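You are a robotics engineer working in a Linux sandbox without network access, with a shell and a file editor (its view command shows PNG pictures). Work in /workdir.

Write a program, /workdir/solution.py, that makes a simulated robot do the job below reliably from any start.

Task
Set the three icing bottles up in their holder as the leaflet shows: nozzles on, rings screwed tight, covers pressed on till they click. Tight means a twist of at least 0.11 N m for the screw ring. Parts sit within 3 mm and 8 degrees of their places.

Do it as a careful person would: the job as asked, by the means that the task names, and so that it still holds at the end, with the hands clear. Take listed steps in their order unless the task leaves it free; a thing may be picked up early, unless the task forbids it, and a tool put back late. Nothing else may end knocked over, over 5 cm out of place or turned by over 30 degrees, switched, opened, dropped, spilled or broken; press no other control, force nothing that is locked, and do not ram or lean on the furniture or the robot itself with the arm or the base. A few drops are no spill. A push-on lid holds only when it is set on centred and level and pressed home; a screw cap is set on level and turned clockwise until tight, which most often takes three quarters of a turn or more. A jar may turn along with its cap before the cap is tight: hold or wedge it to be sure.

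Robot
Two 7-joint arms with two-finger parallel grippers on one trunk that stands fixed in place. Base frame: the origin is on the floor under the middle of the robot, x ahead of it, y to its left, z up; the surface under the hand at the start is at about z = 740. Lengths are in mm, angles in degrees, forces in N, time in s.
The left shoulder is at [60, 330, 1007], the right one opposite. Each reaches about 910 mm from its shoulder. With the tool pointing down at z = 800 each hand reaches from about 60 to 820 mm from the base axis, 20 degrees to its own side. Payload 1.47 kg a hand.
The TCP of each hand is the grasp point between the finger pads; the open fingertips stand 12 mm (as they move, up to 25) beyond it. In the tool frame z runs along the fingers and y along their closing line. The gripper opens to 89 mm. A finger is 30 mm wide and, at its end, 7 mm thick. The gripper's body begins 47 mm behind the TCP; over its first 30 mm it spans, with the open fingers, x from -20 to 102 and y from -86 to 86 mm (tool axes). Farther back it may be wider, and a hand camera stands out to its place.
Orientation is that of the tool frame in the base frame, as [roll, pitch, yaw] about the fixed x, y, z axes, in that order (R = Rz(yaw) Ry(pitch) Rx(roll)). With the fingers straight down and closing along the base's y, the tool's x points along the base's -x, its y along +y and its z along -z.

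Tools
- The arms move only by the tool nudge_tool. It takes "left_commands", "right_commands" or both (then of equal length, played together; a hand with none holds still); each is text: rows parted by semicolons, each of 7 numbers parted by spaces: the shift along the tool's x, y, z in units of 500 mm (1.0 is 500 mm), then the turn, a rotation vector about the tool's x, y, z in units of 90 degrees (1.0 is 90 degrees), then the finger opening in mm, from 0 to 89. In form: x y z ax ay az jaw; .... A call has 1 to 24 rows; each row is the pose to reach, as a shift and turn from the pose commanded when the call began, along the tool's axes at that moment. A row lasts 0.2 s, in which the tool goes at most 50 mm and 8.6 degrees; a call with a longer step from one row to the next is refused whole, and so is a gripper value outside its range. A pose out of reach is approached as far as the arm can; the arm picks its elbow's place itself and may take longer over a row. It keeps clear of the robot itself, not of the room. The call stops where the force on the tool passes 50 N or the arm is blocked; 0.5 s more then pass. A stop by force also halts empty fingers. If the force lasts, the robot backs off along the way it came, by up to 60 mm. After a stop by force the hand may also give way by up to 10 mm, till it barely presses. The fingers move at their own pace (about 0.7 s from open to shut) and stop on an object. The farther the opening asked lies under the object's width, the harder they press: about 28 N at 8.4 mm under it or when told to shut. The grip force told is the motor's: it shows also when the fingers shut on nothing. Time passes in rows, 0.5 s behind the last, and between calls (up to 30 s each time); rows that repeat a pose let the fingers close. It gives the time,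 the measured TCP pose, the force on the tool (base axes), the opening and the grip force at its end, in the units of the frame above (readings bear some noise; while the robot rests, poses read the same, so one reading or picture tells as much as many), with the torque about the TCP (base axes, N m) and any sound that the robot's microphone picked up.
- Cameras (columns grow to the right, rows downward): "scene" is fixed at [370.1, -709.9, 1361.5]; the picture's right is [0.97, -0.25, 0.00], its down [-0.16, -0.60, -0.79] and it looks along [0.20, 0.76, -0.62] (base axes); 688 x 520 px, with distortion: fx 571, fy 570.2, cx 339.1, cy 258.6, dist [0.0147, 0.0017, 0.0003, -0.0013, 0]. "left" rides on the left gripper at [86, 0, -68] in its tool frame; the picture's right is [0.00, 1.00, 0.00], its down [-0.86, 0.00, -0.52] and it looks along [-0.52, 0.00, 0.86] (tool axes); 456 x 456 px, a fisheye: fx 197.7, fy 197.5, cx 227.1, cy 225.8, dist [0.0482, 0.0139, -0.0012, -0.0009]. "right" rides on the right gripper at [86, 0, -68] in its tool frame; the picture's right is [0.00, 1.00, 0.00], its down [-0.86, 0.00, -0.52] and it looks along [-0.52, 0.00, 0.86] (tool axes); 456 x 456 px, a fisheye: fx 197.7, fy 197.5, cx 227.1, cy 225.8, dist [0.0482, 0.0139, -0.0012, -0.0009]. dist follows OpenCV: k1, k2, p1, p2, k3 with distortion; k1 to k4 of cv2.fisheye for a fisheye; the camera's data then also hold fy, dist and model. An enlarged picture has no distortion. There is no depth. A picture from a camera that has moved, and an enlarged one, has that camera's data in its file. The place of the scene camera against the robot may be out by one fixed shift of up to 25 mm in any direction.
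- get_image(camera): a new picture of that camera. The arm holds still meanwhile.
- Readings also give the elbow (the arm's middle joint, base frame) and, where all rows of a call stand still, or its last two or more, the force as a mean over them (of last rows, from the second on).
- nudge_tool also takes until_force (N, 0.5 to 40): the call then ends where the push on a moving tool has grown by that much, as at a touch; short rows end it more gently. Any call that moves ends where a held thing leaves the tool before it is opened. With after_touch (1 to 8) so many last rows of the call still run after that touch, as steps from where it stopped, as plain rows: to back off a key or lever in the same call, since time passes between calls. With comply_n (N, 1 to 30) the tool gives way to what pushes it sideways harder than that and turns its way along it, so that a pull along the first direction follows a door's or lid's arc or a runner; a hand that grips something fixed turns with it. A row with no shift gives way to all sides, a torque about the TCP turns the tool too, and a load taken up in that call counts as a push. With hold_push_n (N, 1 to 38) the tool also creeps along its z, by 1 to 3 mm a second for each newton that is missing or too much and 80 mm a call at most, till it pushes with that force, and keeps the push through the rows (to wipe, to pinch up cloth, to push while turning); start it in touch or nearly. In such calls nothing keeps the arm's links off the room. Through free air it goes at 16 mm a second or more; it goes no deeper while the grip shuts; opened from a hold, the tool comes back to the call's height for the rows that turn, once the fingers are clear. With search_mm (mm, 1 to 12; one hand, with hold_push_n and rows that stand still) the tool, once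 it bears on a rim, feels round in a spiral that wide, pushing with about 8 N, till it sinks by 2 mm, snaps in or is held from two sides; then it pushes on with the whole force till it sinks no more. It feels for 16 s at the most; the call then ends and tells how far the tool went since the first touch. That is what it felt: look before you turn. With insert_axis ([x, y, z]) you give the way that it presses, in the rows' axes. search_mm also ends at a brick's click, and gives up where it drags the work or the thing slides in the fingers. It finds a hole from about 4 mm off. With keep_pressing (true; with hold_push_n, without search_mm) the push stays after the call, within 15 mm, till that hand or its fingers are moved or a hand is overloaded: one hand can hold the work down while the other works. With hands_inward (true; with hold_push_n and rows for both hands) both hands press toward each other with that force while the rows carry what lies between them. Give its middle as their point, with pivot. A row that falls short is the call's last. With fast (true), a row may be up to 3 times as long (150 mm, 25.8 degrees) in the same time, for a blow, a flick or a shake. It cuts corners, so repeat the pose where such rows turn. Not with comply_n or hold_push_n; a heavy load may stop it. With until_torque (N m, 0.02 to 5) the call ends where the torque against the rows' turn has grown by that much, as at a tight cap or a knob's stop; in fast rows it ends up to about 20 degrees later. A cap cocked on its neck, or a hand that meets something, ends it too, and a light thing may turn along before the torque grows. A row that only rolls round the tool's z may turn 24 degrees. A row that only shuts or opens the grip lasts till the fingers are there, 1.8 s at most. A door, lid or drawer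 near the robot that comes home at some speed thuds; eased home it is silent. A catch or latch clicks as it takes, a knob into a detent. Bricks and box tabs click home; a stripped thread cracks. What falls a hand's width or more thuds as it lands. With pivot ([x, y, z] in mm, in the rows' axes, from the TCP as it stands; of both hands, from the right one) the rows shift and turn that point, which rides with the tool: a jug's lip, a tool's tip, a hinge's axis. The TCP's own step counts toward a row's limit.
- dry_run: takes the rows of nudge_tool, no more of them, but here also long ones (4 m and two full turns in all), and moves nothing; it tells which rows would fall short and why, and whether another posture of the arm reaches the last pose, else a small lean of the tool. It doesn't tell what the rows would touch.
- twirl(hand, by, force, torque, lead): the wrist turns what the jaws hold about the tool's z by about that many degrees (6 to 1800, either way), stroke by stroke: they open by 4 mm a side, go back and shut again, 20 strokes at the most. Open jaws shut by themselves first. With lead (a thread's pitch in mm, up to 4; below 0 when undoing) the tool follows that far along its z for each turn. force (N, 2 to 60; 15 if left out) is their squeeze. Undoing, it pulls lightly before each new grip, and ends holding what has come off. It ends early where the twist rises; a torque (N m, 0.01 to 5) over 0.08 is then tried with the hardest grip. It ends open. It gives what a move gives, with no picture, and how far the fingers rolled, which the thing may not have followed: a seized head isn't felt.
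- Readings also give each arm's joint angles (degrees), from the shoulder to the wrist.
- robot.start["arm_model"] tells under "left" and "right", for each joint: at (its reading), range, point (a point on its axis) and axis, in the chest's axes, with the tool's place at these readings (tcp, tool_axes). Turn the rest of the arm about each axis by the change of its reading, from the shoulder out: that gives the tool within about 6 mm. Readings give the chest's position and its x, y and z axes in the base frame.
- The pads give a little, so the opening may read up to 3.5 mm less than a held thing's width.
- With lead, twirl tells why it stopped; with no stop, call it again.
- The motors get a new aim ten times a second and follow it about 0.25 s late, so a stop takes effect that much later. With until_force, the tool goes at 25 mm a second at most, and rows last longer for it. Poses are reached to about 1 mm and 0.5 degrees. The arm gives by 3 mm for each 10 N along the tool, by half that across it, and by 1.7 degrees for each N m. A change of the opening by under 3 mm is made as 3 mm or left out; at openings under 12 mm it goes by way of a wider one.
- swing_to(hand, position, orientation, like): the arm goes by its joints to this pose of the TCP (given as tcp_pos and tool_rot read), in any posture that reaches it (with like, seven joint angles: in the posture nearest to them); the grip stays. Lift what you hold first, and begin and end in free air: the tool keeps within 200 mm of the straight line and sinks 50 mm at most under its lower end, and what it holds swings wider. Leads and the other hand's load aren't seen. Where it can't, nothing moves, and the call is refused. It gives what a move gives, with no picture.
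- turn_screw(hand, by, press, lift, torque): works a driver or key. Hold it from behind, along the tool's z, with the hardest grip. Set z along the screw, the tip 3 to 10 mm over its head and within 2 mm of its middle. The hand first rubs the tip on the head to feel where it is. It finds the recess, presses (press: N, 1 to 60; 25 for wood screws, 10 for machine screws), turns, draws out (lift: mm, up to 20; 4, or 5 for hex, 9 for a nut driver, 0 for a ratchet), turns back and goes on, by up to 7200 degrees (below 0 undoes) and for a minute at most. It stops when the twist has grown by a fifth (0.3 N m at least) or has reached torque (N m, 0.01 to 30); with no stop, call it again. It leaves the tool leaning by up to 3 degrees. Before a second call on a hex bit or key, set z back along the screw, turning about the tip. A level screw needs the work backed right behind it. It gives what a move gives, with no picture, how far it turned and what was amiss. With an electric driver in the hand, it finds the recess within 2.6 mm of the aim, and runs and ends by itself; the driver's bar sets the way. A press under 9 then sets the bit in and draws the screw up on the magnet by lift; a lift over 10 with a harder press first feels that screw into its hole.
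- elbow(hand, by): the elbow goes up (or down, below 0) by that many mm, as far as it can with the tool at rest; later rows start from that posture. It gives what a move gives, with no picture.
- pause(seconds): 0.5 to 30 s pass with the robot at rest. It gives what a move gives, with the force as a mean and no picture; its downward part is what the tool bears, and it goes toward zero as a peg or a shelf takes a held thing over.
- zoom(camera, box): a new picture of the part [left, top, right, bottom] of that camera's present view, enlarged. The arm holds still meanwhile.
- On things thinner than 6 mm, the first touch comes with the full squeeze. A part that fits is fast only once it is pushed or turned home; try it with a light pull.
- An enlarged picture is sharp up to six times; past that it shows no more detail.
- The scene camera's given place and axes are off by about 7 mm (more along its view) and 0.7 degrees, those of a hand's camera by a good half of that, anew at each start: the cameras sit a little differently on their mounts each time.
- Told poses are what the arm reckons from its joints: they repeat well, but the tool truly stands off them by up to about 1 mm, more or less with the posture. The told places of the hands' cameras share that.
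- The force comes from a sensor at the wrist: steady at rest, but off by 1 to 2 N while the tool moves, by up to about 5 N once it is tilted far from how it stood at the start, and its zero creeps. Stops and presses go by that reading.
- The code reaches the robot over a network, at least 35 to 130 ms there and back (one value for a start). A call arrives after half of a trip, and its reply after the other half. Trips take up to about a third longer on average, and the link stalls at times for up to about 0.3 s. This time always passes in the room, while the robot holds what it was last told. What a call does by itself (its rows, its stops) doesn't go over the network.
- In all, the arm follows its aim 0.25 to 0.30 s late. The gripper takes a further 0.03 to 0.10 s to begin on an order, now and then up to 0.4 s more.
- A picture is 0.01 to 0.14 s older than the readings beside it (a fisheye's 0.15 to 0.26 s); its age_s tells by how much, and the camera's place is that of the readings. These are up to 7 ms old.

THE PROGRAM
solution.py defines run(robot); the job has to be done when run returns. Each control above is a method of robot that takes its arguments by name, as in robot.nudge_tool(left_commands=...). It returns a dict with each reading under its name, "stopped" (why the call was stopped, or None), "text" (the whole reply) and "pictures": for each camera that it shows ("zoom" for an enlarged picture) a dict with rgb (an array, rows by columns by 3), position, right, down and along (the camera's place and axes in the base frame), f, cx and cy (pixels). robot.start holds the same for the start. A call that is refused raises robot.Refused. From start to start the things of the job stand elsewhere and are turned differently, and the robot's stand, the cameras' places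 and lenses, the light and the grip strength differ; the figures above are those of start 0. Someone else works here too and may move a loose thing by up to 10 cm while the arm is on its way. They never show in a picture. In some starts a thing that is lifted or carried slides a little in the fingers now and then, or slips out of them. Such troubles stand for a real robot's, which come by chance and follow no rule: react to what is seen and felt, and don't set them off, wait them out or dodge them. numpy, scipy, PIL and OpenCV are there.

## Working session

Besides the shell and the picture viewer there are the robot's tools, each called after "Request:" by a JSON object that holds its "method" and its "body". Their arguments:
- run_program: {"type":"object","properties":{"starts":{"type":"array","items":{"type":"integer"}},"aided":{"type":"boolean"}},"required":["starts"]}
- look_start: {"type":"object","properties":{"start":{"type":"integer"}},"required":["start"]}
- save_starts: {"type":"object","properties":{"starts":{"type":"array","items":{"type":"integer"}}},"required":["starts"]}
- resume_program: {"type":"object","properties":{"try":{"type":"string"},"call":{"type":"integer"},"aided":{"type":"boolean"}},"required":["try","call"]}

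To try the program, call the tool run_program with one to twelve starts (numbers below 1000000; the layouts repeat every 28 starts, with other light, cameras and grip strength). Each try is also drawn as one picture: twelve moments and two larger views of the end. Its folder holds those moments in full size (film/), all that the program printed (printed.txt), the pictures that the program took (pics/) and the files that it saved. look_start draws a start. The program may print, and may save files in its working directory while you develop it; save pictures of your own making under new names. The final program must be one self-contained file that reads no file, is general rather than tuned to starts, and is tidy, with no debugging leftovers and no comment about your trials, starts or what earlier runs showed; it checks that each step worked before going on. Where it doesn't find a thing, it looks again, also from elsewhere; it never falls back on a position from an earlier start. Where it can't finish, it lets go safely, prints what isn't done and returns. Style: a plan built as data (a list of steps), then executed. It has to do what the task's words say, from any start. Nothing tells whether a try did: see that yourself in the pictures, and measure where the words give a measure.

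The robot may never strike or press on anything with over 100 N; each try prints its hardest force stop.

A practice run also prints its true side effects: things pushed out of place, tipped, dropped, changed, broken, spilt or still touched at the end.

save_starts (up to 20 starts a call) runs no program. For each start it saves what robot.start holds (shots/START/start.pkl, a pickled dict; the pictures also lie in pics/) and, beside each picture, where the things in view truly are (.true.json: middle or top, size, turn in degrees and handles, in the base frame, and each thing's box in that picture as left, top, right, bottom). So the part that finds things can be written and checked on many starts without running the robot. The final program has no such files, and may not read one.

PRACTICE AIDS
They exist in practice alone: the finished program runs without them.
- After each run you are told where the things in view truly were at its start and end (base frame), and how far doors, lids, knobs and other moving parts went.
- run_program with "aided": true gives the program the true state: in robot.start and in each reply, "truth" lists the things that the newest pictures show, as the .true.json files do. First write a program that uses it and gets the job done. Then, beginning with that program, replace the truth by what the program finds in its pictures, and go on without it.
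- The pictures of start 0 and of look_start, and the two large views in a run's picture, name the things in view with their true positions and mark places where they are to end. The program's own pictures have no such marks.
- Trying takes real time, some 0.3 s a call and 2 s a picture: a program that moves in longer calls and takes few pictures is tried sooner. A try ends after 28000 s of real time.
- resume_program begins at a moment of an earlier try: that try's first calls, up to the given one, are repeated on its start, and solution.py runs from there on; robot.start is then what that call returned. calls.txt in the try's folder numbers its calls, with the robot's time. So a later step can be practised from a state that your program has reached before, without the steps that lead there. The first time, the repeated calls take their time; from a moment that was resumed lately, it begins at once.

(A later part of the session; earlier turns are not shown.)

```bash
cd /workdir && cat src/a_head.py src/b_shapes.py
```

```text
"""Sets three icing bottles up in their holder: bottles, nozzles, screw rings, covers.

Things are found by fitting their outlines to pictures of the hand cameras. Lengths are in mm,
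angles in degrees, forces in N. A pose is a 4 x 4 matrix in the base frame; a round part has its
origin in the middle of its base and its z along its axis.
"""
from collections import Counter
from contextlib import suppress
from dataclasses import dataclass, field, replace
from functools import cached_property
from itertools import islice, product

import cv2
import numpy as np
from scipy import ndimage
from scipy.spatial.transform import Rotation

HANDS = ("left", "right")
COLOURS = ("red", "blue", "green")
NOZZLE_OF = {"red": "round", "blue": "star", "green": "grass"}
TABLE = 740.0
AREA = np.array([[240.0, -440.0], [880.0, 460.0]])
UP = np.array([0.0, 0.0, 1.0])


class Trouble(Exception):
    """An attempt at a step has gone wrong."""


# ---------------------------------------------------------------- poses

def pose_of(position=(0, 0, 0), axes=np.eye(3)):
    pose = np.eye(4)
    pose[:3, :3], pose[:3, 3] = axes, position
    return pose


def turn(x=0.0, y=0.0, z=0.0):
    """The pose turned by this rotation vector."""
    return pose_of(axes=Rotation.from_rotvec([x, y, z], degrees=True).as_matrix())


def shifted(pose, shift):
    return pose_of(pose[:3, 3] + shift, pose[:3, :3])


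def turned(pose, rotvec, centre):
    """The pose turned about a point by a rotation vector of the base frame."""
    return pose_of(centre) @ turn(*rotvec) @ pose_of(-np.asarray(centre)) @ pose


def tool_pose(position, heading, lean=0.0):
    """Fingers down and camera towards the heading; a lean tips the fingers that way too."""
    return pose_of(position) @ turn(z=heading) @ turn(y=-lean) @ turn(x=180)


def place(pose, points):
    """Points given in the frame of the pose, in the frame outside."""
    return np.asarray(points) @ pose[:3, :3].T + pose[:3, 3]


def local(pose, points):
    """Points of the frame outside, in the frame of the pose."""
    return (np.asarray(points) - pose[:3, 3]) @ pose[:3, :3]


def rotvec_between(start, end):
    return Rotation.from_matrix(end[:3, :3] @ start[:3, :3].T).as_rotvec(degrees=True)


def length(vectors):
    return np.linalg.norm(vectors, axis=-1)


def unit(vectors):
    return vectors / np.maximum(length(vectors), 1e-9)[..., None]


def angle_between(first, second):
    return np.degrees(np.arctan2(length(np.cross(first, second)), first @ second))


def tilt_of(pose):
    return angle_between(pose[:3, 2], UP)


def heading_of(vector):
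    return np.degrees(np.arctan2(vector[1], vector[0]))


# ---------------------------------------------------------------- shapes

def along_path(corners, spacing):
    """Evenly spread points on a polyline, with its direction there."""
    points, directions = [], []
    for a, b in zip(corners[:-1], corners[1:]):
        count = max(1, round(length(b - a) / spacing))
        points += [a + (b - a) * (i + 0.5) / count for i in range(count)]
        directions += [(b - a) / count] * count
    return np.array(points), np.array(directions)


def circle(radius, height, spacing, centre=(0.0, 0.0)):
    angles = np.linspace(0, 2 * np.pi, max(8, round(2 * np.pi * radius / spacing)) + 1)
    corners = np.column_stack([centre[0] + radius * np.cos(angles), centre[1] + radius * np.sin(angles),
                               np.full(len(angles), height)])
    return corners[:-1], np.cross(UP, corners[:-1] - (*centre, height)) * angles[1]


def revolve(profile, angles):
    """The points of a profile of (radius, height), turned about z by the angles (radians)."""
    return np.column_stack([profile[:, 0] * np.cos(angles), profile[:, 0] * np.sin(angles), profile[:, 1]])


class Round:
    """A solid of revolution, from profiles of (radius, height).

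    rims are the circles that show as edges, paint is the stretch of heights that bears its colour, spout
    tells whether that colour shows at its top too, rests are the ways it can lie on a table, as (tilt,
    height of its origin), the usual one first.
    """

    def __init__(self, outside, bore, rims, paint, rests, spout=False):
        self.outside, self.bore = np.array(outside, float), np.array(bore, float)
        self.paint, self.rests, self.spout = paint, rests, spout
        self.radius, self.height = self.outside.max(0)
        self.middle = np.array([0, 0, self.height / 2])
        self.size = np.hypot(self.radius, self.height / 2)
        wall, slope = along_path(self.outside, 2.5)
        self.wall, self.slope = wall[slope[:, 1] > 0.1], slope[slope[:, 1] > 0.1]
        self.rims = [np.vstack(v) for v in zip(*(circle(r, h, 3.0) for r, h in rims))]
        self.hull = np.vstack([circle(r, h, 5.0)[0] for r, h in self.outside])

    def radius_at(self, heights):
        return np.interp(heights, self.outside[:, 1], self.outside[:, 0], -1, -1)

    def contains(self, points):
        radius, height = length(points[..., :2]), points[..., 2]
        bore = np.interp(height, self.bore[:, 1], self.bore[:, 0], -1, -1)
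        return (radius < self.radius_at(height) - 0.3) & (radius > bore + 0.3)

    def distance(self, points):
        """About how far the points lie outside."""
        height = np.clip(points[..., 2], 0.01, self.height - 0.01)
        widest = np.maximum.accumulate(self.outside[::-1, 0])[::-1]
        out = length(points[..., :2]) - np.interp(height, self.outside[:, 1], widest)
        return outside_by(np.stack([out, np.abs(points[..., 2] - self.height / 2) - self.height / 2], -1))

    def edges(self, eye):
        """Points and steps of the outline and the rims, for an eye at this place."""
        radius, height = self.wall.T
        cosine = (radius + self.slope[:, 0] / self.slope[:, 1] * (eye[2] - height)) / length(eye[:2])
        grazed = np.abs(cosine) < 1
        points, steps = [self.rims[0]], [self.rims[1]]
        for side in (-1, 1):
            angles = np.arctan2(eye[1], eye[0]) + side * np.arccos(cosine[grazed])
            points.append(revolve(self.wall[grazed], angles))
            steps.append(revolve(self.slope[grazed], angles))
        return np.vstack(points), np.vstack(steps)

    def painted(self, eye):
        """The coloured patches on the side of the eye, as points."""
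        wall = self.wall[(self.wall[:, 1] > self.paint[0]) & (self.wall[:, 1] < self.paint[1])] - (1.0, 0)
        side = np.vstack([revolve(wall, np.arctan2(eye[1], eye[0]) + a) for a in (-0.8, -0.3, 0.3, 0.8)])
        return [side, circle(2, self.height, 1)[0]] if self.spout else [side]


class Pile:
    """Parts that stand on one another, as one shape in the frame of one of them."""

    def __init__(self, parts, frame):
        self.pieces = [(part.shape, local(frame.pose, part.pose[:3, 3])) for part in parts]
        hull = np.vstack([shape.hull + origin for shape, origin in self.pieces])
        self.middle = (hull.min(0) + hull.max(0)) / 2
        self.size = length(hull - self.middle).max()

    def contains(self, points):
        return np.any([shape.contains(points - origin) for shape, origin in self.pieces], 0)

    def edges(self, eye):
        edges = [(*shape.edges(eye - origin), origin) for shape, origin in self.pieces]
        return np.vstack([points + origin for points, _, origin in edges]), np.vstack([edge[1] for edge in edges])


class Holder:
    """The block with three holes and a colour tag beside each; its origin is on the table."""

    half = np.array([127.5, 42.5, 15.0])
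    middle = np.array([0.0, 0.0, 15.0])
    size = length(half)
    holes = {"red": np.array([-85.0, 0, 6]), "blue": np.array([0.0, 0, 6]), "green": np.array([85.0, 0, 6])}
    tag = np.array([0.0, -33.5, 24.0])
    top_spots = np.array([(x, y, 30.0) for x, y in product(np.linspace(-112, 112, 9), (-28, 0, 28))])

    def __init__(self):
        square = np.array([[-1, -1, 0], [1, -1, 0], [1, 1, 0], [-1, 1, 0], [-1, -1, 0]], float)
        lines = [along_path(square * self.half + (0, 0, height), 7.0) for height in (0.8, 29.3)]
        for hole in self.holes.values():
            lines.append(along_path(square * (18, 5.5, 0) + hole + self.tag, 5.0))
            lines.append(circle(22.8, 29.4, 5.0, hole[:2]))
        self.rims = [np.vstack(v) for v in zip(*lines)]
        self.hull = self.rims[0]

    def contains(self, points):
        from_hole = np.hypot((points[..., 0] + 42.5) % 85 - 42.5, points[..., 1])
        return (self.distance(points) < -0.3) & ((from_hole > 23.1) | (points[..., 2] < 5.5))

    def distance(self, points):
        return outside_by(np.abs(points - self.middle) - self.half)

    def edges(self, eye):
        return self.rims


def outside_by(excess):
    """The signed distance from a box, given how far each coordinate exceeds it."""
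    return length(np.maximum(excess, 0)) + np.minimum(excess.max(-1), 0)


def nozzle_shape(tip, rims, lying):
    return Round(outside=[(13, 0), (13, 1.2), (10.75, 1.2), (10.75, 12), tip], bore=[(9.7, 0), (8, 8)],
                 rims=[(13, 0.5), (9.7, 0), *rims], paint=(3, 26), rests=[(0, 0), (lying, 12.7)])


SHAPES = {
    "holder": Holder(),
    "bottle": Round(outside=[(19.5, 0), (21.8, 2.5), (21.9, 68), (15.7, 74.3), (13.5, 74.3), (13.5, 91.3),
                             (8, 92), (8, 97), (5.7, 102)],
                    bore=[(0, -2), (0, -1)],
                    rims=[(19.5, 0), (21.8, 2.5), (21.8, 64), (22, 68), (15.7, 74.3), (13.4, 91.3), (4.4, 102.2)],
                    paint=(28, 60), rests=[(0, 0), (90, 22)], spout=True),
    "round": nozzle_shape((2.6, 36), [(10.75, 1.5), (1.8, 36)], 104),
    "star": nozzle_shape((4.6, 37), [(10.75, 1.5)], 103),
    "grass": nozzle_shape((6.7, 32.5), [(6.7, 32.5)], 101),
    "ring": Round(outside=[(18.9, 0), (18.9, 19), (13.6, 19), (13.6, 24.2), (12.8, 25)],
                  bore=[(14.4, 0), (14.4, 16), (11.5, 16), (11.5, 25)],
                  rims=[(18.9, 0.4), (18.8, 19), (13.6, 24.2), (11.5, 25), (14.6, 0.4), (11.6, 16)],
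                  paint=(2, 18), rests=[(0, 0), (90, 19), (180, 25)]),
    "cover": Round(outside=[(16.25, 0), (16.65, 9), (13.8, 40), (11.7, 41.7)],
                   bore=[(14.7, 0), (13.7, 1), (13.6, 7), (11, 39)],
                   rims=[(16.25, 0), (14.7, 0), (13.9, 1.15), (13.8, 40), (11.7, 41.7)],
                   paint=(3, 38), rests=[(96, 17.6), (0, 0), (180, 41.7)]),
}
OPEN = 89.0


@dataclass(eq=False)
class Part:
    """A thing of the job. colour tells the bottle that it belongs to, tint how it looks, sunk how far
    fastening has drawn it down."""

    kind: str
    colour: str
    tint: str
    pose: np.ndarray = None
    mounted: bool = False
    fastened: bool = False
    sunk: float = 0.0
    lost_at: np.ndarray = None
    missed_at: list = field(default_factory=list)
    shape: object = None

    def __post_init__(self):
        self.shape = self.shape or SHAPES[self.kind]

    @property
    def middle(self):
        return place(self.pose, self.shape.middle)

    @property
    def points(self):
        return place(self.pose, self.shape.hull)

    @property
    def lying(self):
        return 20 < tilt_of(self.pose) < 160

    @property
    def plausibility(self):
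        """A lost part is likeliest to lie near where it was lost, and in its usual way."""
        strayed = 0 if self.lost_at is None else length(self.middle[:2] - self.lost_at[:2])
        usual = abs(tilt_of(self.pose) - self.shape.rests[0][0]) < 20
        return max(1 - strayed / 800, 0.6) * (1 if usual else 0.9)

    def lose(self):
        self.lost_at = self.lost_at if self.pose is None else self.middle
        self.pose, self.mounted = None, False

    def misses_near(self, point):
        """How often it was looked for in vain about there."""
        return sum(length(point - missed) < 15 for missed in self.missed_at)

    def __str__(self):
        return f"{self.kind} nozzle" if self.kind in NOZZLE_OF.values() else f"{self.colour} {self.kind}"


def resting_pose(shape, rest, spot, heading):
    """The pose of a shape that lies on a level surface with its middle over a spot of it."""
    pose = turn(z=heading) @ turn(y=rest[0])
    return shifted(pose, spot - (*place(pose, shape.middle)[:2], -rest[1]))


def fingertip(width):
    """How far the fingertips stand beyond the TCP at this opening."""
    return np.interp(width, (0, 21, 44, 66, OPEN), (25, 24.5, 23, 19, 12))


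def hand_solids(width):
    """The hand as convex solids in the tool frame, each from two rectangles (x, x, y, y, z)."""
    tip, pad, knuckle = fingertip(width), width / 2, 54 + 0.3 * width
    finger = [((-15, 15, pad, pad + 7, tip), (-15, 15, pad, pad + 13, tip - 9)),
              ((-15, 15, pad, pad + 13, tip - 9), (-15, 15, pad, pad + 14, tip - 40)),
              ((-14, 14, pad + 3, pad + 22, tip - 36), (-20, 20, 8, knuckle, -60))]
    mirrored = [tuple((a, b, -d, -c, z) for a, b, c, d, z in ends) for ends in finger]
    body = [((-25, 25, -45, 45, -47), (-30, 30, -52, 52, -85))]
    behind = [((-30, 30, -52, 52, -85), (-38, 38, -52, 52, -150)),
              ((-58, -35, -16, 16, -77), (-58, -35, -16, 16, -122)),
              ((72, 102, -16, 16, -60), (30, 102, -16, 16, -100))]
    return [np.array([[(x, y, z) for x, y in product((a, b), (c, d))] for a, b, c, d, z in ends], float)
            for ends in finger + mirrored + body + behind]


def hand_points(width):
    """Points spread through the hand, and which of them belong to the fingertips."""
    clouds = []
    for index, solid in enumerate(hand_solids(width)):
        counts = 2 + (np.ptp(solid.reshape(-1, 3), axis=0) / (12 if index < 6 else 26)).astype(int)
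        shares = [np.linspace((1, 0), (0, 1), count) for count in counts]
        clouds.append(np.einsum("ia,jb,kc,cabd->ijkd", *shares, solid.reshape(2, 2, 2, 3)).reshape(-1, 3))
    points = np.vstack(clouds)
    return points, points[:, 2] > fingertip(width) - 30
```

```bash
cd /workdir && cat src/c_vision.py
```

```text
# ---------------------------------------------------------------- pictures

HUES = {"red": (0, 16), "blue": (220, 25), "green": (120, 35), "gold": (42, 16)}


def camera_pose(picture):
    return pose_of(picture["position"], np.column_stack([picture[k] for k in ("right", "down", "along")]))


class View:
    """An enlarged picture, with its edges and colours worked out."""

    def __init__(self, picture, correction, aim, tool, width):
        self.told, self.correction = camera_pose(picture), correction
        self.focal, self.centre = picture["f"], np.array([picture["cx"], picture["cy"]])
        self.pixel = local(self.told, aim)[2] / self.focal
        self.rgb = picture["rgb"]
        mask = np.ones(self.rgb.shape[:2], np.uint8)
        for solid in hand_solids(width)[:7]:
            corners = self.project(place(tool, solid.reshape(-1, 3)))
            cv2.fillConvexPoly(mask, cv2.convexHull(corners.astype(np.int32)), 0)
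        margin = 2 * int(1.5 * self.focal / 110) + 1
        self.clear = cv2.erode(mask, np.ones((margin, margin), np.uint8)).astype(np.float32)
        self.edges = self.find_edges()
        self.soft_edges = cv2.GaussianBlur(self.edges, (0, 0), max(1.0, 0.8 / self.pixel))

    def find_edges(self):
        """Thin edges as vectors of at most unit length, at twice the angle of their normal."""
        blur = np.clip(0.25 / self.pixel, 0.9, 1.6)
        image = cv2.GaussianBlur(np.sqrt(self.rgb.astype(np.float32) + 8), (0, 0), blur)
        dx, dy = (cv2.Sobel(image, -1, *order, scale=blur / 8) for order in ((1, 0), (0, 1)))
        xx, yy, xy = (dx * dx).sum(2), (dy * dy).sum(2), (dx * dy).sum(2)
        floor = 0.02 + 4 * np.median(xx + yy)
        strongest = cv2.dilate(xx + yy, np.ones((2 * round(blur) + 3,) * 2, np.uint8))
        return np.dstack([xx - yy, 2 * xy]) / (strongest + floor)[..., None]

    @cached_property
    def tints(self):
        """For each tint, how much each pixel looks like it."""
        rgb = cv2.GaussianBlur(self.rgb.astype(np.float32), (0, 0), 0.8)
        pale = rgb[(rgb.min(2) > 0.65 * rgb.max(2)) & (rgb.min(2) > 50)]
        hue, saturation, value = cv2.split(cv2.cvtColor(
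            rgb / (np.median(pale, 0) if len(pale) else np.float32(150)), cv2.COLOR_RGB2HSV))
        vivid = np.clip((saturation - 0.15) / 0.2, 0, 1) * (value > 0.1)
        tints = {name: vivid * (np.abs((hue - mean + 180) % 360 - 180) < spread)
                 for name, (mean, spread) in HUES.items()}
        grey = self.rgb.max(2)
        coarse = cv2.resize(grey, None, fx=self.pixel / 2, fy=self.pixel / 2, interpolation=cv2.INTER_AREA)
        shade = 1 - grey / (cv2.resize(cv2.medianBlur(coarse, 31), grey.shape[::-1]) + 1.0)
        tints["black"] = (1 - vivid) * np.clip((0.42 - value) / 0.15, 0, 1)
        tints["silver"] = (1 - vivid) * np.clip((value - 0.2) / 0.15, 0, 1) * np.clip((shade - 0.04) / 0.1, 0, 1)
        return {name: tint.astype(np.float32) for name, tint in tints.items()}

    @property
    def camera(self):
        return self.told @ self.correction

    @property
    def eye(self):
        return self.camera[:3, 3]

    def project(self, points):
        rays = local(self.camera, points)
        return rays[..., :2] / np.maximum(rays[..., 2:], 1) * self.focal + self.centre

    def sample(self, image, points):
        """The image's values where a list or a table of points shows; 0 outside the picture."""
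        pixels = self.project(points).astype(np.float32)
        values = cv2.remap(image, pixels.reshape(len(points), -1, 2), None, cv2.INTER_LINEAR)
        return values.reshape(points.shape[:-1] + image.shape[2:])

    def shows(self, points):
        """Which points are in the picture and clear of the fingers."""
        return self.sample(self.clear, points) > 0.99


def hidden(shape, pose, points, eye):
    """Which of the points the shape hides from the eye."""
    points, eye = local(pose, points), local(pose, eye)
    rays = unit(eye - points)
    nearest = ((shape.middle - points) * rays).sum(1)
    passing = (length(points + nearest[:, None] * rays - shape.middle) < shape.size) & (nearest > -shape.size)
    first = np.maximum(nearest[passing] - shape.size, 0.8)
    depths = first[:, None] + np.arange(0, 2 * shape.size, max(1.2, shape.size / 30))
    passing[passing] = shape.contains(points[passing, None] + depths[..., None] * rays[passing, None]).any(1)
    return passing


@dataclass
class Outline:
    """The edges that a shape shows in a view: points, the way across the edge, the edge vector
    expected in the picture and the length that each point stands for."""

    points: np.ndarray
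    across: np.ndarray
    expected: np.ndarray
    weights: np.ndarray


def outline(shape, pose, view, others=()):
    eye = view.eye
    points, steps = shape.edges(local(pose, eye))
    points, steps = place(pose, points), steps @ pose[:3, :3].T
    seen = view.shows(points) & (points[:, 2] > TABLE - 2)
    for solid, where in [(shape, pose)] + [(other.shape, other.pose) for other in others]:
        if seen.any():
            seen[seen] = ~hidden(solid, where, points[seen], eye)
    points, steps = points[seen], steps[seen]
    across = np.cross(unit(eye - points), steps)
    du, dv = unit(view.project(points + 0.1 * steps) - view.project(points)).T
    return Outline(points, unit(across), np.column_stack([dv * dv - du * du, -2 * du * dv]), length(across))


def match(line, view, reach):
    """How far across the outline the nearest fitting edge lies at each point, and how clear it is."""
    offsets = np.linspace(-1.5, 1.5, 2 * int(2.5 * reach / view.pixel) + 5) * reach
    probes = line.points[:, None] + offsets[:, None] * line.across[:, None]
    response = (view.sample(view.edges, probes) * line.expected[:, None]).sum(2)
    before, here, after = response[:, :-2], response[:, 1:-1], response[:, 2:]
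    peaks = np.where((here > before) & (here >= after), np.maximum(here, 0), 0)
    best = np.arange(len(peaks)), (peaks * np.exp(-(offsets[1:-1] / reach) ** 2)).argmax(1)
    bend = np.maximum(2 * here[best] - before[best] - after[best], 1e-6)
    fine = np.clip((after[best] - before[best]) / (2 * bend), -0.5, 0.5)
    return offsets[1:-1][best[1]] + fine * (offsets[1] - offsets[0]), peaks[best]


def agreement(line, view, shifts):
    """For each of a table of shifts, how much of the shifted outline lies on edges."""
    keep = slice(None, None, 1 + len(line.points) // 90)
    edges = view.sample(view.soft_edges, shifts.reshape(-1, 1, 3) + line.points[keep])
    score = np.einsum("snk,nk->s", edges, (line.expected * line.weights[:, None])[keep])
    return keep.step * score.reshape(shifts.shape[:2])


def match_whole(line, view, reach):
    """Like match, but the outline is shifted as one piece."""
    ray = unit(line.points.mean(0) - view.eye)
    sideways = unit(np.cross(ray, view.camera[:3, 1]))
    shifts = shift_table(reach, 1, sideways, np.cross(ray, sideways))
    score = agreement(line, view, shifts) / (line.weights.sum() + 30)
    return line.across @ shifts.reshape(-1, 3)[score.argmax()], np.full(len(line.points), max(0, score.max()))


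def support(shape, pose, views, others=(), strict=False):
    """The share of the shape's outline that the pictures bear out. If strict, it is a geometric mean
    over sectors, so that edges on one side alone count for little."""
    found, total = 0.0, 30.0
    for view in views:
        line = outline(shape, pose, view, others)
        if line.weights.sum() > 16:
            reach = 0.3 + 0.8 * view.pixel
            offsets, clearness = match(line, view, reach)
            bearings = heading_of((view.project(line.points) - view.project(place(pose, shape.middle))).T)
            sectors = (bearings // 45 % 8).astype(int)
            borne = np.bincount(sectors, line.weights * clearness * np.exp(-(offsets / reach) ** 2 / 2))
            lengths = np.bincount(sectors, line.weights)
            shares = borne[lengths > 2] / lengths[lengths > 2]
            found += lengths.sum() * (np.exp(np.log(shares + 0.03).mean()) - 0.03) if strict else borne.sum()
            total += lengths.sum()
    return found / total


def tint_share(part, views, others=()):
    """The share of the part's best coloured patch that has its tint in the pictures."""
    found, total = np.zeros(2), np.ones(2)
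    for view in views:
        for index, patch in enumerate(part.shape.painted(local(part.pose, view.eye))):
            points = place(part.pose, patch)
            weights = view.sample(view.clear, points)
            for other in others:
                weights *= ~hidden(other.shape, other.pose, points, view.eye)
            found[index] += weights @ view.sample(view.tints[part.tint], points)
            total[index] += weights.sum()
    return (found / total).max()


def likeness(part, views, others=(), lenience=0.0):
    """How well the pictures bear out the part in its pose, by outline and tint. lenience is the share
    that the outline earns alone."""
    share = tint_share(part, views, others) if part.tint else 1
    return support(part.shape, part.pose, views, others, strict=True) * np.interp(share, (0, 0.5), (lenience, 1))


def scan(shape, poses, shifts, views, others=(), slack=0):
    """Tries each pose at each of a table of shifts; gives the best score and pose. With slack, each
    view may be off by so many cells of that table."""
    best = (-1.0, poses[0])
    for pose in poses:
        found, total = np.zeros(shifts.shape[:2]), 30.0
        for view in views:
            line = outline(shape, pose, view, others)
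            if len(line.points):
                found += ndimage.maximum_filter(agreement(line, view, shifts), 2 * slack + 1)
                total += line.weights.sum()
        found = ndimage.uniform_filter(found, slack | 1) / total
        if found.max() > best[0]:
            best = (found.max(), shifted(pose, shifts.reshape(-1, 3)[found.argmax()]))
    return best


def shift_table(radius, step, first=(1, 0, 0), second=(0, 1, 0)):
    ticks = step * np.arange(-round(radius / step), round(radius / step) + 1)
    return ticks[:, None, None] * np.array(first, float) + ticks[None, :, None] * np.array(second, float)


def freedom(shift, spin, axes=np.eye(3)):
    """How a fit may move a thing: the spreads of its shift and turn along three axes."""
    return np.kron(np.eye(2), axes) * (*shift, *np.radians(spin))


ON_TABLE = freedom((8, 8, 0), (0, 0, 10))
IN_SPACE = freedom((8, 8, 8), (0, 0, 0))
ANY_WAY = freedom((8, 8, 8), (15, 15, 15))


def fit(parts, play, views, reaches, others=(), camera_play=0.0):
    """Moves the parts till their outlines lie on the edges of the pictures. reaches tells how far each
    round looks for an edge. With camera_play (mm), the cameras' corrections are fitted too."""
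    corrections = list({id(view.correction): view.correction for view in views if camera_play}.values())
    camera_play = camera_play * freedom((1, 1, 1), (0.1, 0.1, 0.1))
    moved = np.zeros((len(parts) + len(corrections), 6))
    for reach in reaches:
        normal, pull = np.eye(moved.size), -moved.ravel()
        for (index, part), view in product(enumerate(parts), views):
            line = outline(part.shape, part.pose, view, [p for p in (*parts, *others) if p is not part])
            if not len(line.points):
                continue
            span = reach + view.pixel
            offsets, clearness = (match_whole if reach > 3 else match)(line, view, span)
            weights = line.weights / 6 * clearness ** 2 / (1 + (offsets / (0.4 * span)) ** 2) / (0.3 * span) ** 2
            slopes = np.zeros((len(offsets), *moved.shape))
            slopes[:, index] = np.hstack([line.across, np.cross(line.points - part.middle, line.across)]) @ play
            for slot, correction in enumerate(corrections, len(parts)):
                if correction is view.correction:
                    across, rays = line.across @ view.camera[:3, :3], local(view.camera, line.points)
                    slopes[:, slot] = -np.hstack([across, np.cross(rays, across)]) @ camera_play
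            slopes = slopes.reshape(len(offsets), -1)
            normal += slopes.T @ (slopes * weights[:, None])
            pull = pull + slopes.T @ (weights * offsets)
        steps = np.linalg.solve(normal, pull).reshape(-1, 6)
        moved += steps
        for part, step in zip(parts, steps):
            twist = play @ step
            part.pose = shifted(turned(part.pose, np.degrees(twist[3:]), part.middle), twist[:3])
        for correction, step in zip(corrections, steps[len(parts):]):
            twist = camera_play @ step
            correction[:] = correction @ shifted(turn(*np.degrees(twist[3:])), twist[:3])


def refit(part, poses, shifts, play, views, others=()):
    """Fits a part from its known pose and from the best finds of a scan. Gives the support and the pose
    of the best fit; of two as good, that is the nearer."""
    finds = sorted((scan(part.shape, [pose], shifts, views, others) for pose in poses), key=lambda find: -find[0])
    trials = [replace(part)] + [replace(part, pose=pose) for _, pose in finds[:4]]
    for trial in trials:
        fit([trial], play, views, (2, 1, 0.5, 0.3, 0.3), others)
    fits = [(support(part.shape, trial.pose, views, others), trial.pose) for trial in trials]
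    return max(fits, key=lambda found: found[0] - 0.005 * length(found[1][:3, 3] - part.pose[:3, 3])
               - 0.01 * min(length(rotvec_between(part.pose, found[1])), 6))


# ---------------------------------------------------------------- finding things on the table

CELL = 4.0
SLACK = 3


def table_grid(height):
    xs, ys = (np.arange(low, high, CELL) for low, high in AREA.T)
    return np.stack(np.meshgrid(xs, ys, [height], indexing="ij"), -1)[:, :, 0]


def tint_map(views, tint, grid):
    """The mean over the views of a tint, at the points of a grid."""
    clear = [view.sample(view.clear, grid) for view in views]
    return sum(c * view.sample(view.tints[tint], grid) for c, view in zip(clear, views)) / (sum(clear) + 0.3)


def spots(chart, grid, count, size=8.0):
    """The points of a grid at which small patches of its map stand out most from their surroundings."""
    around = ndimage.gaussian_filter(chart, 3 * size / CELL)
    blobs = (ndimage.gaussian_filter(chart, size / CELL) - around) * (1 - around) ** 2
    peaks = (blobs == ndimage.maximum_filter(blobs, 7)) & (blobs > 0.01)
    return grid[peaks][np.argsort(-blobs[peaks])[:count]]


def find_holder(holder, views, others):
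    """The holder's pose: about where it was, or where three colour tags stand in a row."""
    grid = table_grid(TABLE + 2 * Holder.half[2])
    charts = {colour: ndimage.gaussian_filter(tint_map(views, colour, grid), 1.2) for colour in COLOURS}
    guesses = []
    for spot, heading in product(spots(charts["blue"], grid, 10, 5.0), range(0, 360, 3)):
        pose = pose_of(spot) @ turn(z=heading) @ pose_of(-Holder.holes["blue"] - Holder.tag)
        cells = {c: (place(pose, Holder.holes[c] + Holder.tag)[:2] - AREA[0]) / CELL for c in COLOURS}
        guesses.append((min(ndimage.map_coordinates(charts[c], cells[c][:, None], order=1)[0] for c in COLOURS),
                        pose))
    poses = [pose for _, pose in sorted(guesses, key=lambda guess: -guess[0])[:6]]
    poses = [pose @ turn(z=angle) for pose in (*poses, holder.pose) if pose is not None for angle in (-1, 1)]
    return scan(holder.shape, poses, shift_table(16, 2), views, others, SLACK)[1]


def swivels(thing, angles):
    """A thing's pose turned on the table by these angles, if it lies on its side."""
    return [turned(thing.pose, angle * UP, thing.middle) for angle in (angles if thing.lying else [0])]


def tinted_spots(part, views):
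    """Spots of the table over which the pictures show the part's tint."""
    levels = [(TABLE + 12, 12, 8.0)] + [(TABLE + part.shape.height, 3, 4.0)] * part.shape.spout
    return np.vstack([spots(tint_map(views, part.tint, table_grid(height)), table_grid(TABLE), count, size)
                      for height, count, size in levels])


def sightings(part, rests, places, views, others, slack=0):
    """How a part may lie about these places in one of these ways, each as (score, the part there)."""
    shape, found = part.shape, []
    for spot, rest in product(places, rests):
        near = [view for view in views if view.shows(spot[None] + 12 * UP)[0]]
        around = [other for other in others if length(other.middle - spot) < other.shape.size + 90]
        trial = replace(part, pose=resting_pose(shape, rest, spot, 0))
        score, trial.pose = scan(shape, swivels(trial, range(0, 360, 15)), shift_table(9 + shape.size / 4, 2),
                                 near, around, slack)
        if slack:
            score *= min(1, tint_share(trial, near, around) / 0.5)
        else:
            trial.pose = scan(shape, swivels(trial, range(-9, 10, 3)), shift_table(5, 1), near, around)[1]
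            fit([trial], ON_TABLE, near, (2, 1, 0.5), around)
            score = likeness(trial, near, around)
        found.append((score * 0.75 ** part.misses_near(trial.middle), trial))
    return found


def find_all(parts, views, fixed, least, upset=False, slack=0, places=tinted_spots):
    """Gives the parts their likeliest poses about the places, no two in one place; returns those found.
    Unless they may be upset, they are taken to lie in their usual way."""
    found = []
    for group in ([p for p in parts if p.kind == "bottle"], [p for p in parts if p.kind != "bottle"]):
        offers = [(score * trial.plausibility, trial, part) for part in group for score, trial in
                  sightings(part, part.shape.rests[:None if upset else 1], places(part, views), views, fixed + found,
                            slack) if score > least]
        for _, trial, part in sorted(offers, key=lambda offer: -offer[0]):
            if part not in found and all(other.shape.distance(local(other.pose, trial.middle)) > 5
                                         for other in fixed + found):
                part.pose = trial.pose
                found.append(part)
    return found


def leans(step, most=180):
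    """Turns that lean an axis every way, about so many degrees apart."""
    return [turn(*place(turn(z=heading), (tilt, 0, 0))) for tilt in range(0, most + 1, step)
            for heading in np.linspace(0, 360, 1 + int(355 / step * np.sin(np.radians(tilt))), endpoint=False)]


def find_caught(part, holder, views, others):
    """How a part may be caught on the holder or on a bottle, at any slant: the best score and pose."""
    grid = place(holder.pose, np.moveaxis(np.mgrid[-172:173:CELL, -88:89:CELL, 8:150:CELL], 0, -1))
    patch, found = pose_of(np.mean(part.shape.paint) * UP), [(0.0, None)]
    holes = [place(holder.pose @ patch, hole) for hole in Holder.holes.values() if part.kind == "bottle"]
    for spot in (*spots(tint_map(views, part.tint, grid), grid, 4), *holes):
        near = [view for view in views if view.shows(spot[None])[0]]
        trial = replace(part, pose=pose_of(spot - patch[:3, 3]))
        for turns, step in ((leans(20), 2.5), (leans(6, 18), 1.5)):
            poses = [trial.pose @ patch @ lean @ np.linalg.inv(patch) for lean in turns]
            trial.pose = refit(trial, poses, step * (np.indices((9, 9, 9)).T.reshape(81, 9, 3) - 4), ANY_WAY,
                               near, others)[1]
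        core = trial.middle + 0.93 * (trial.points - trial.middle)
        clash = np.any([core[:, 2] < TABLE, *(other.shape.contains(local(other.pose, core)) for other in others)], 0)
        found.append((likeness(trial, near, others) * (1 - clash.mean()) * 0.75 ** part.misses_near(trial.middle),
                      trial.pose))
    return max(found, key=lambda find: find[0])
```

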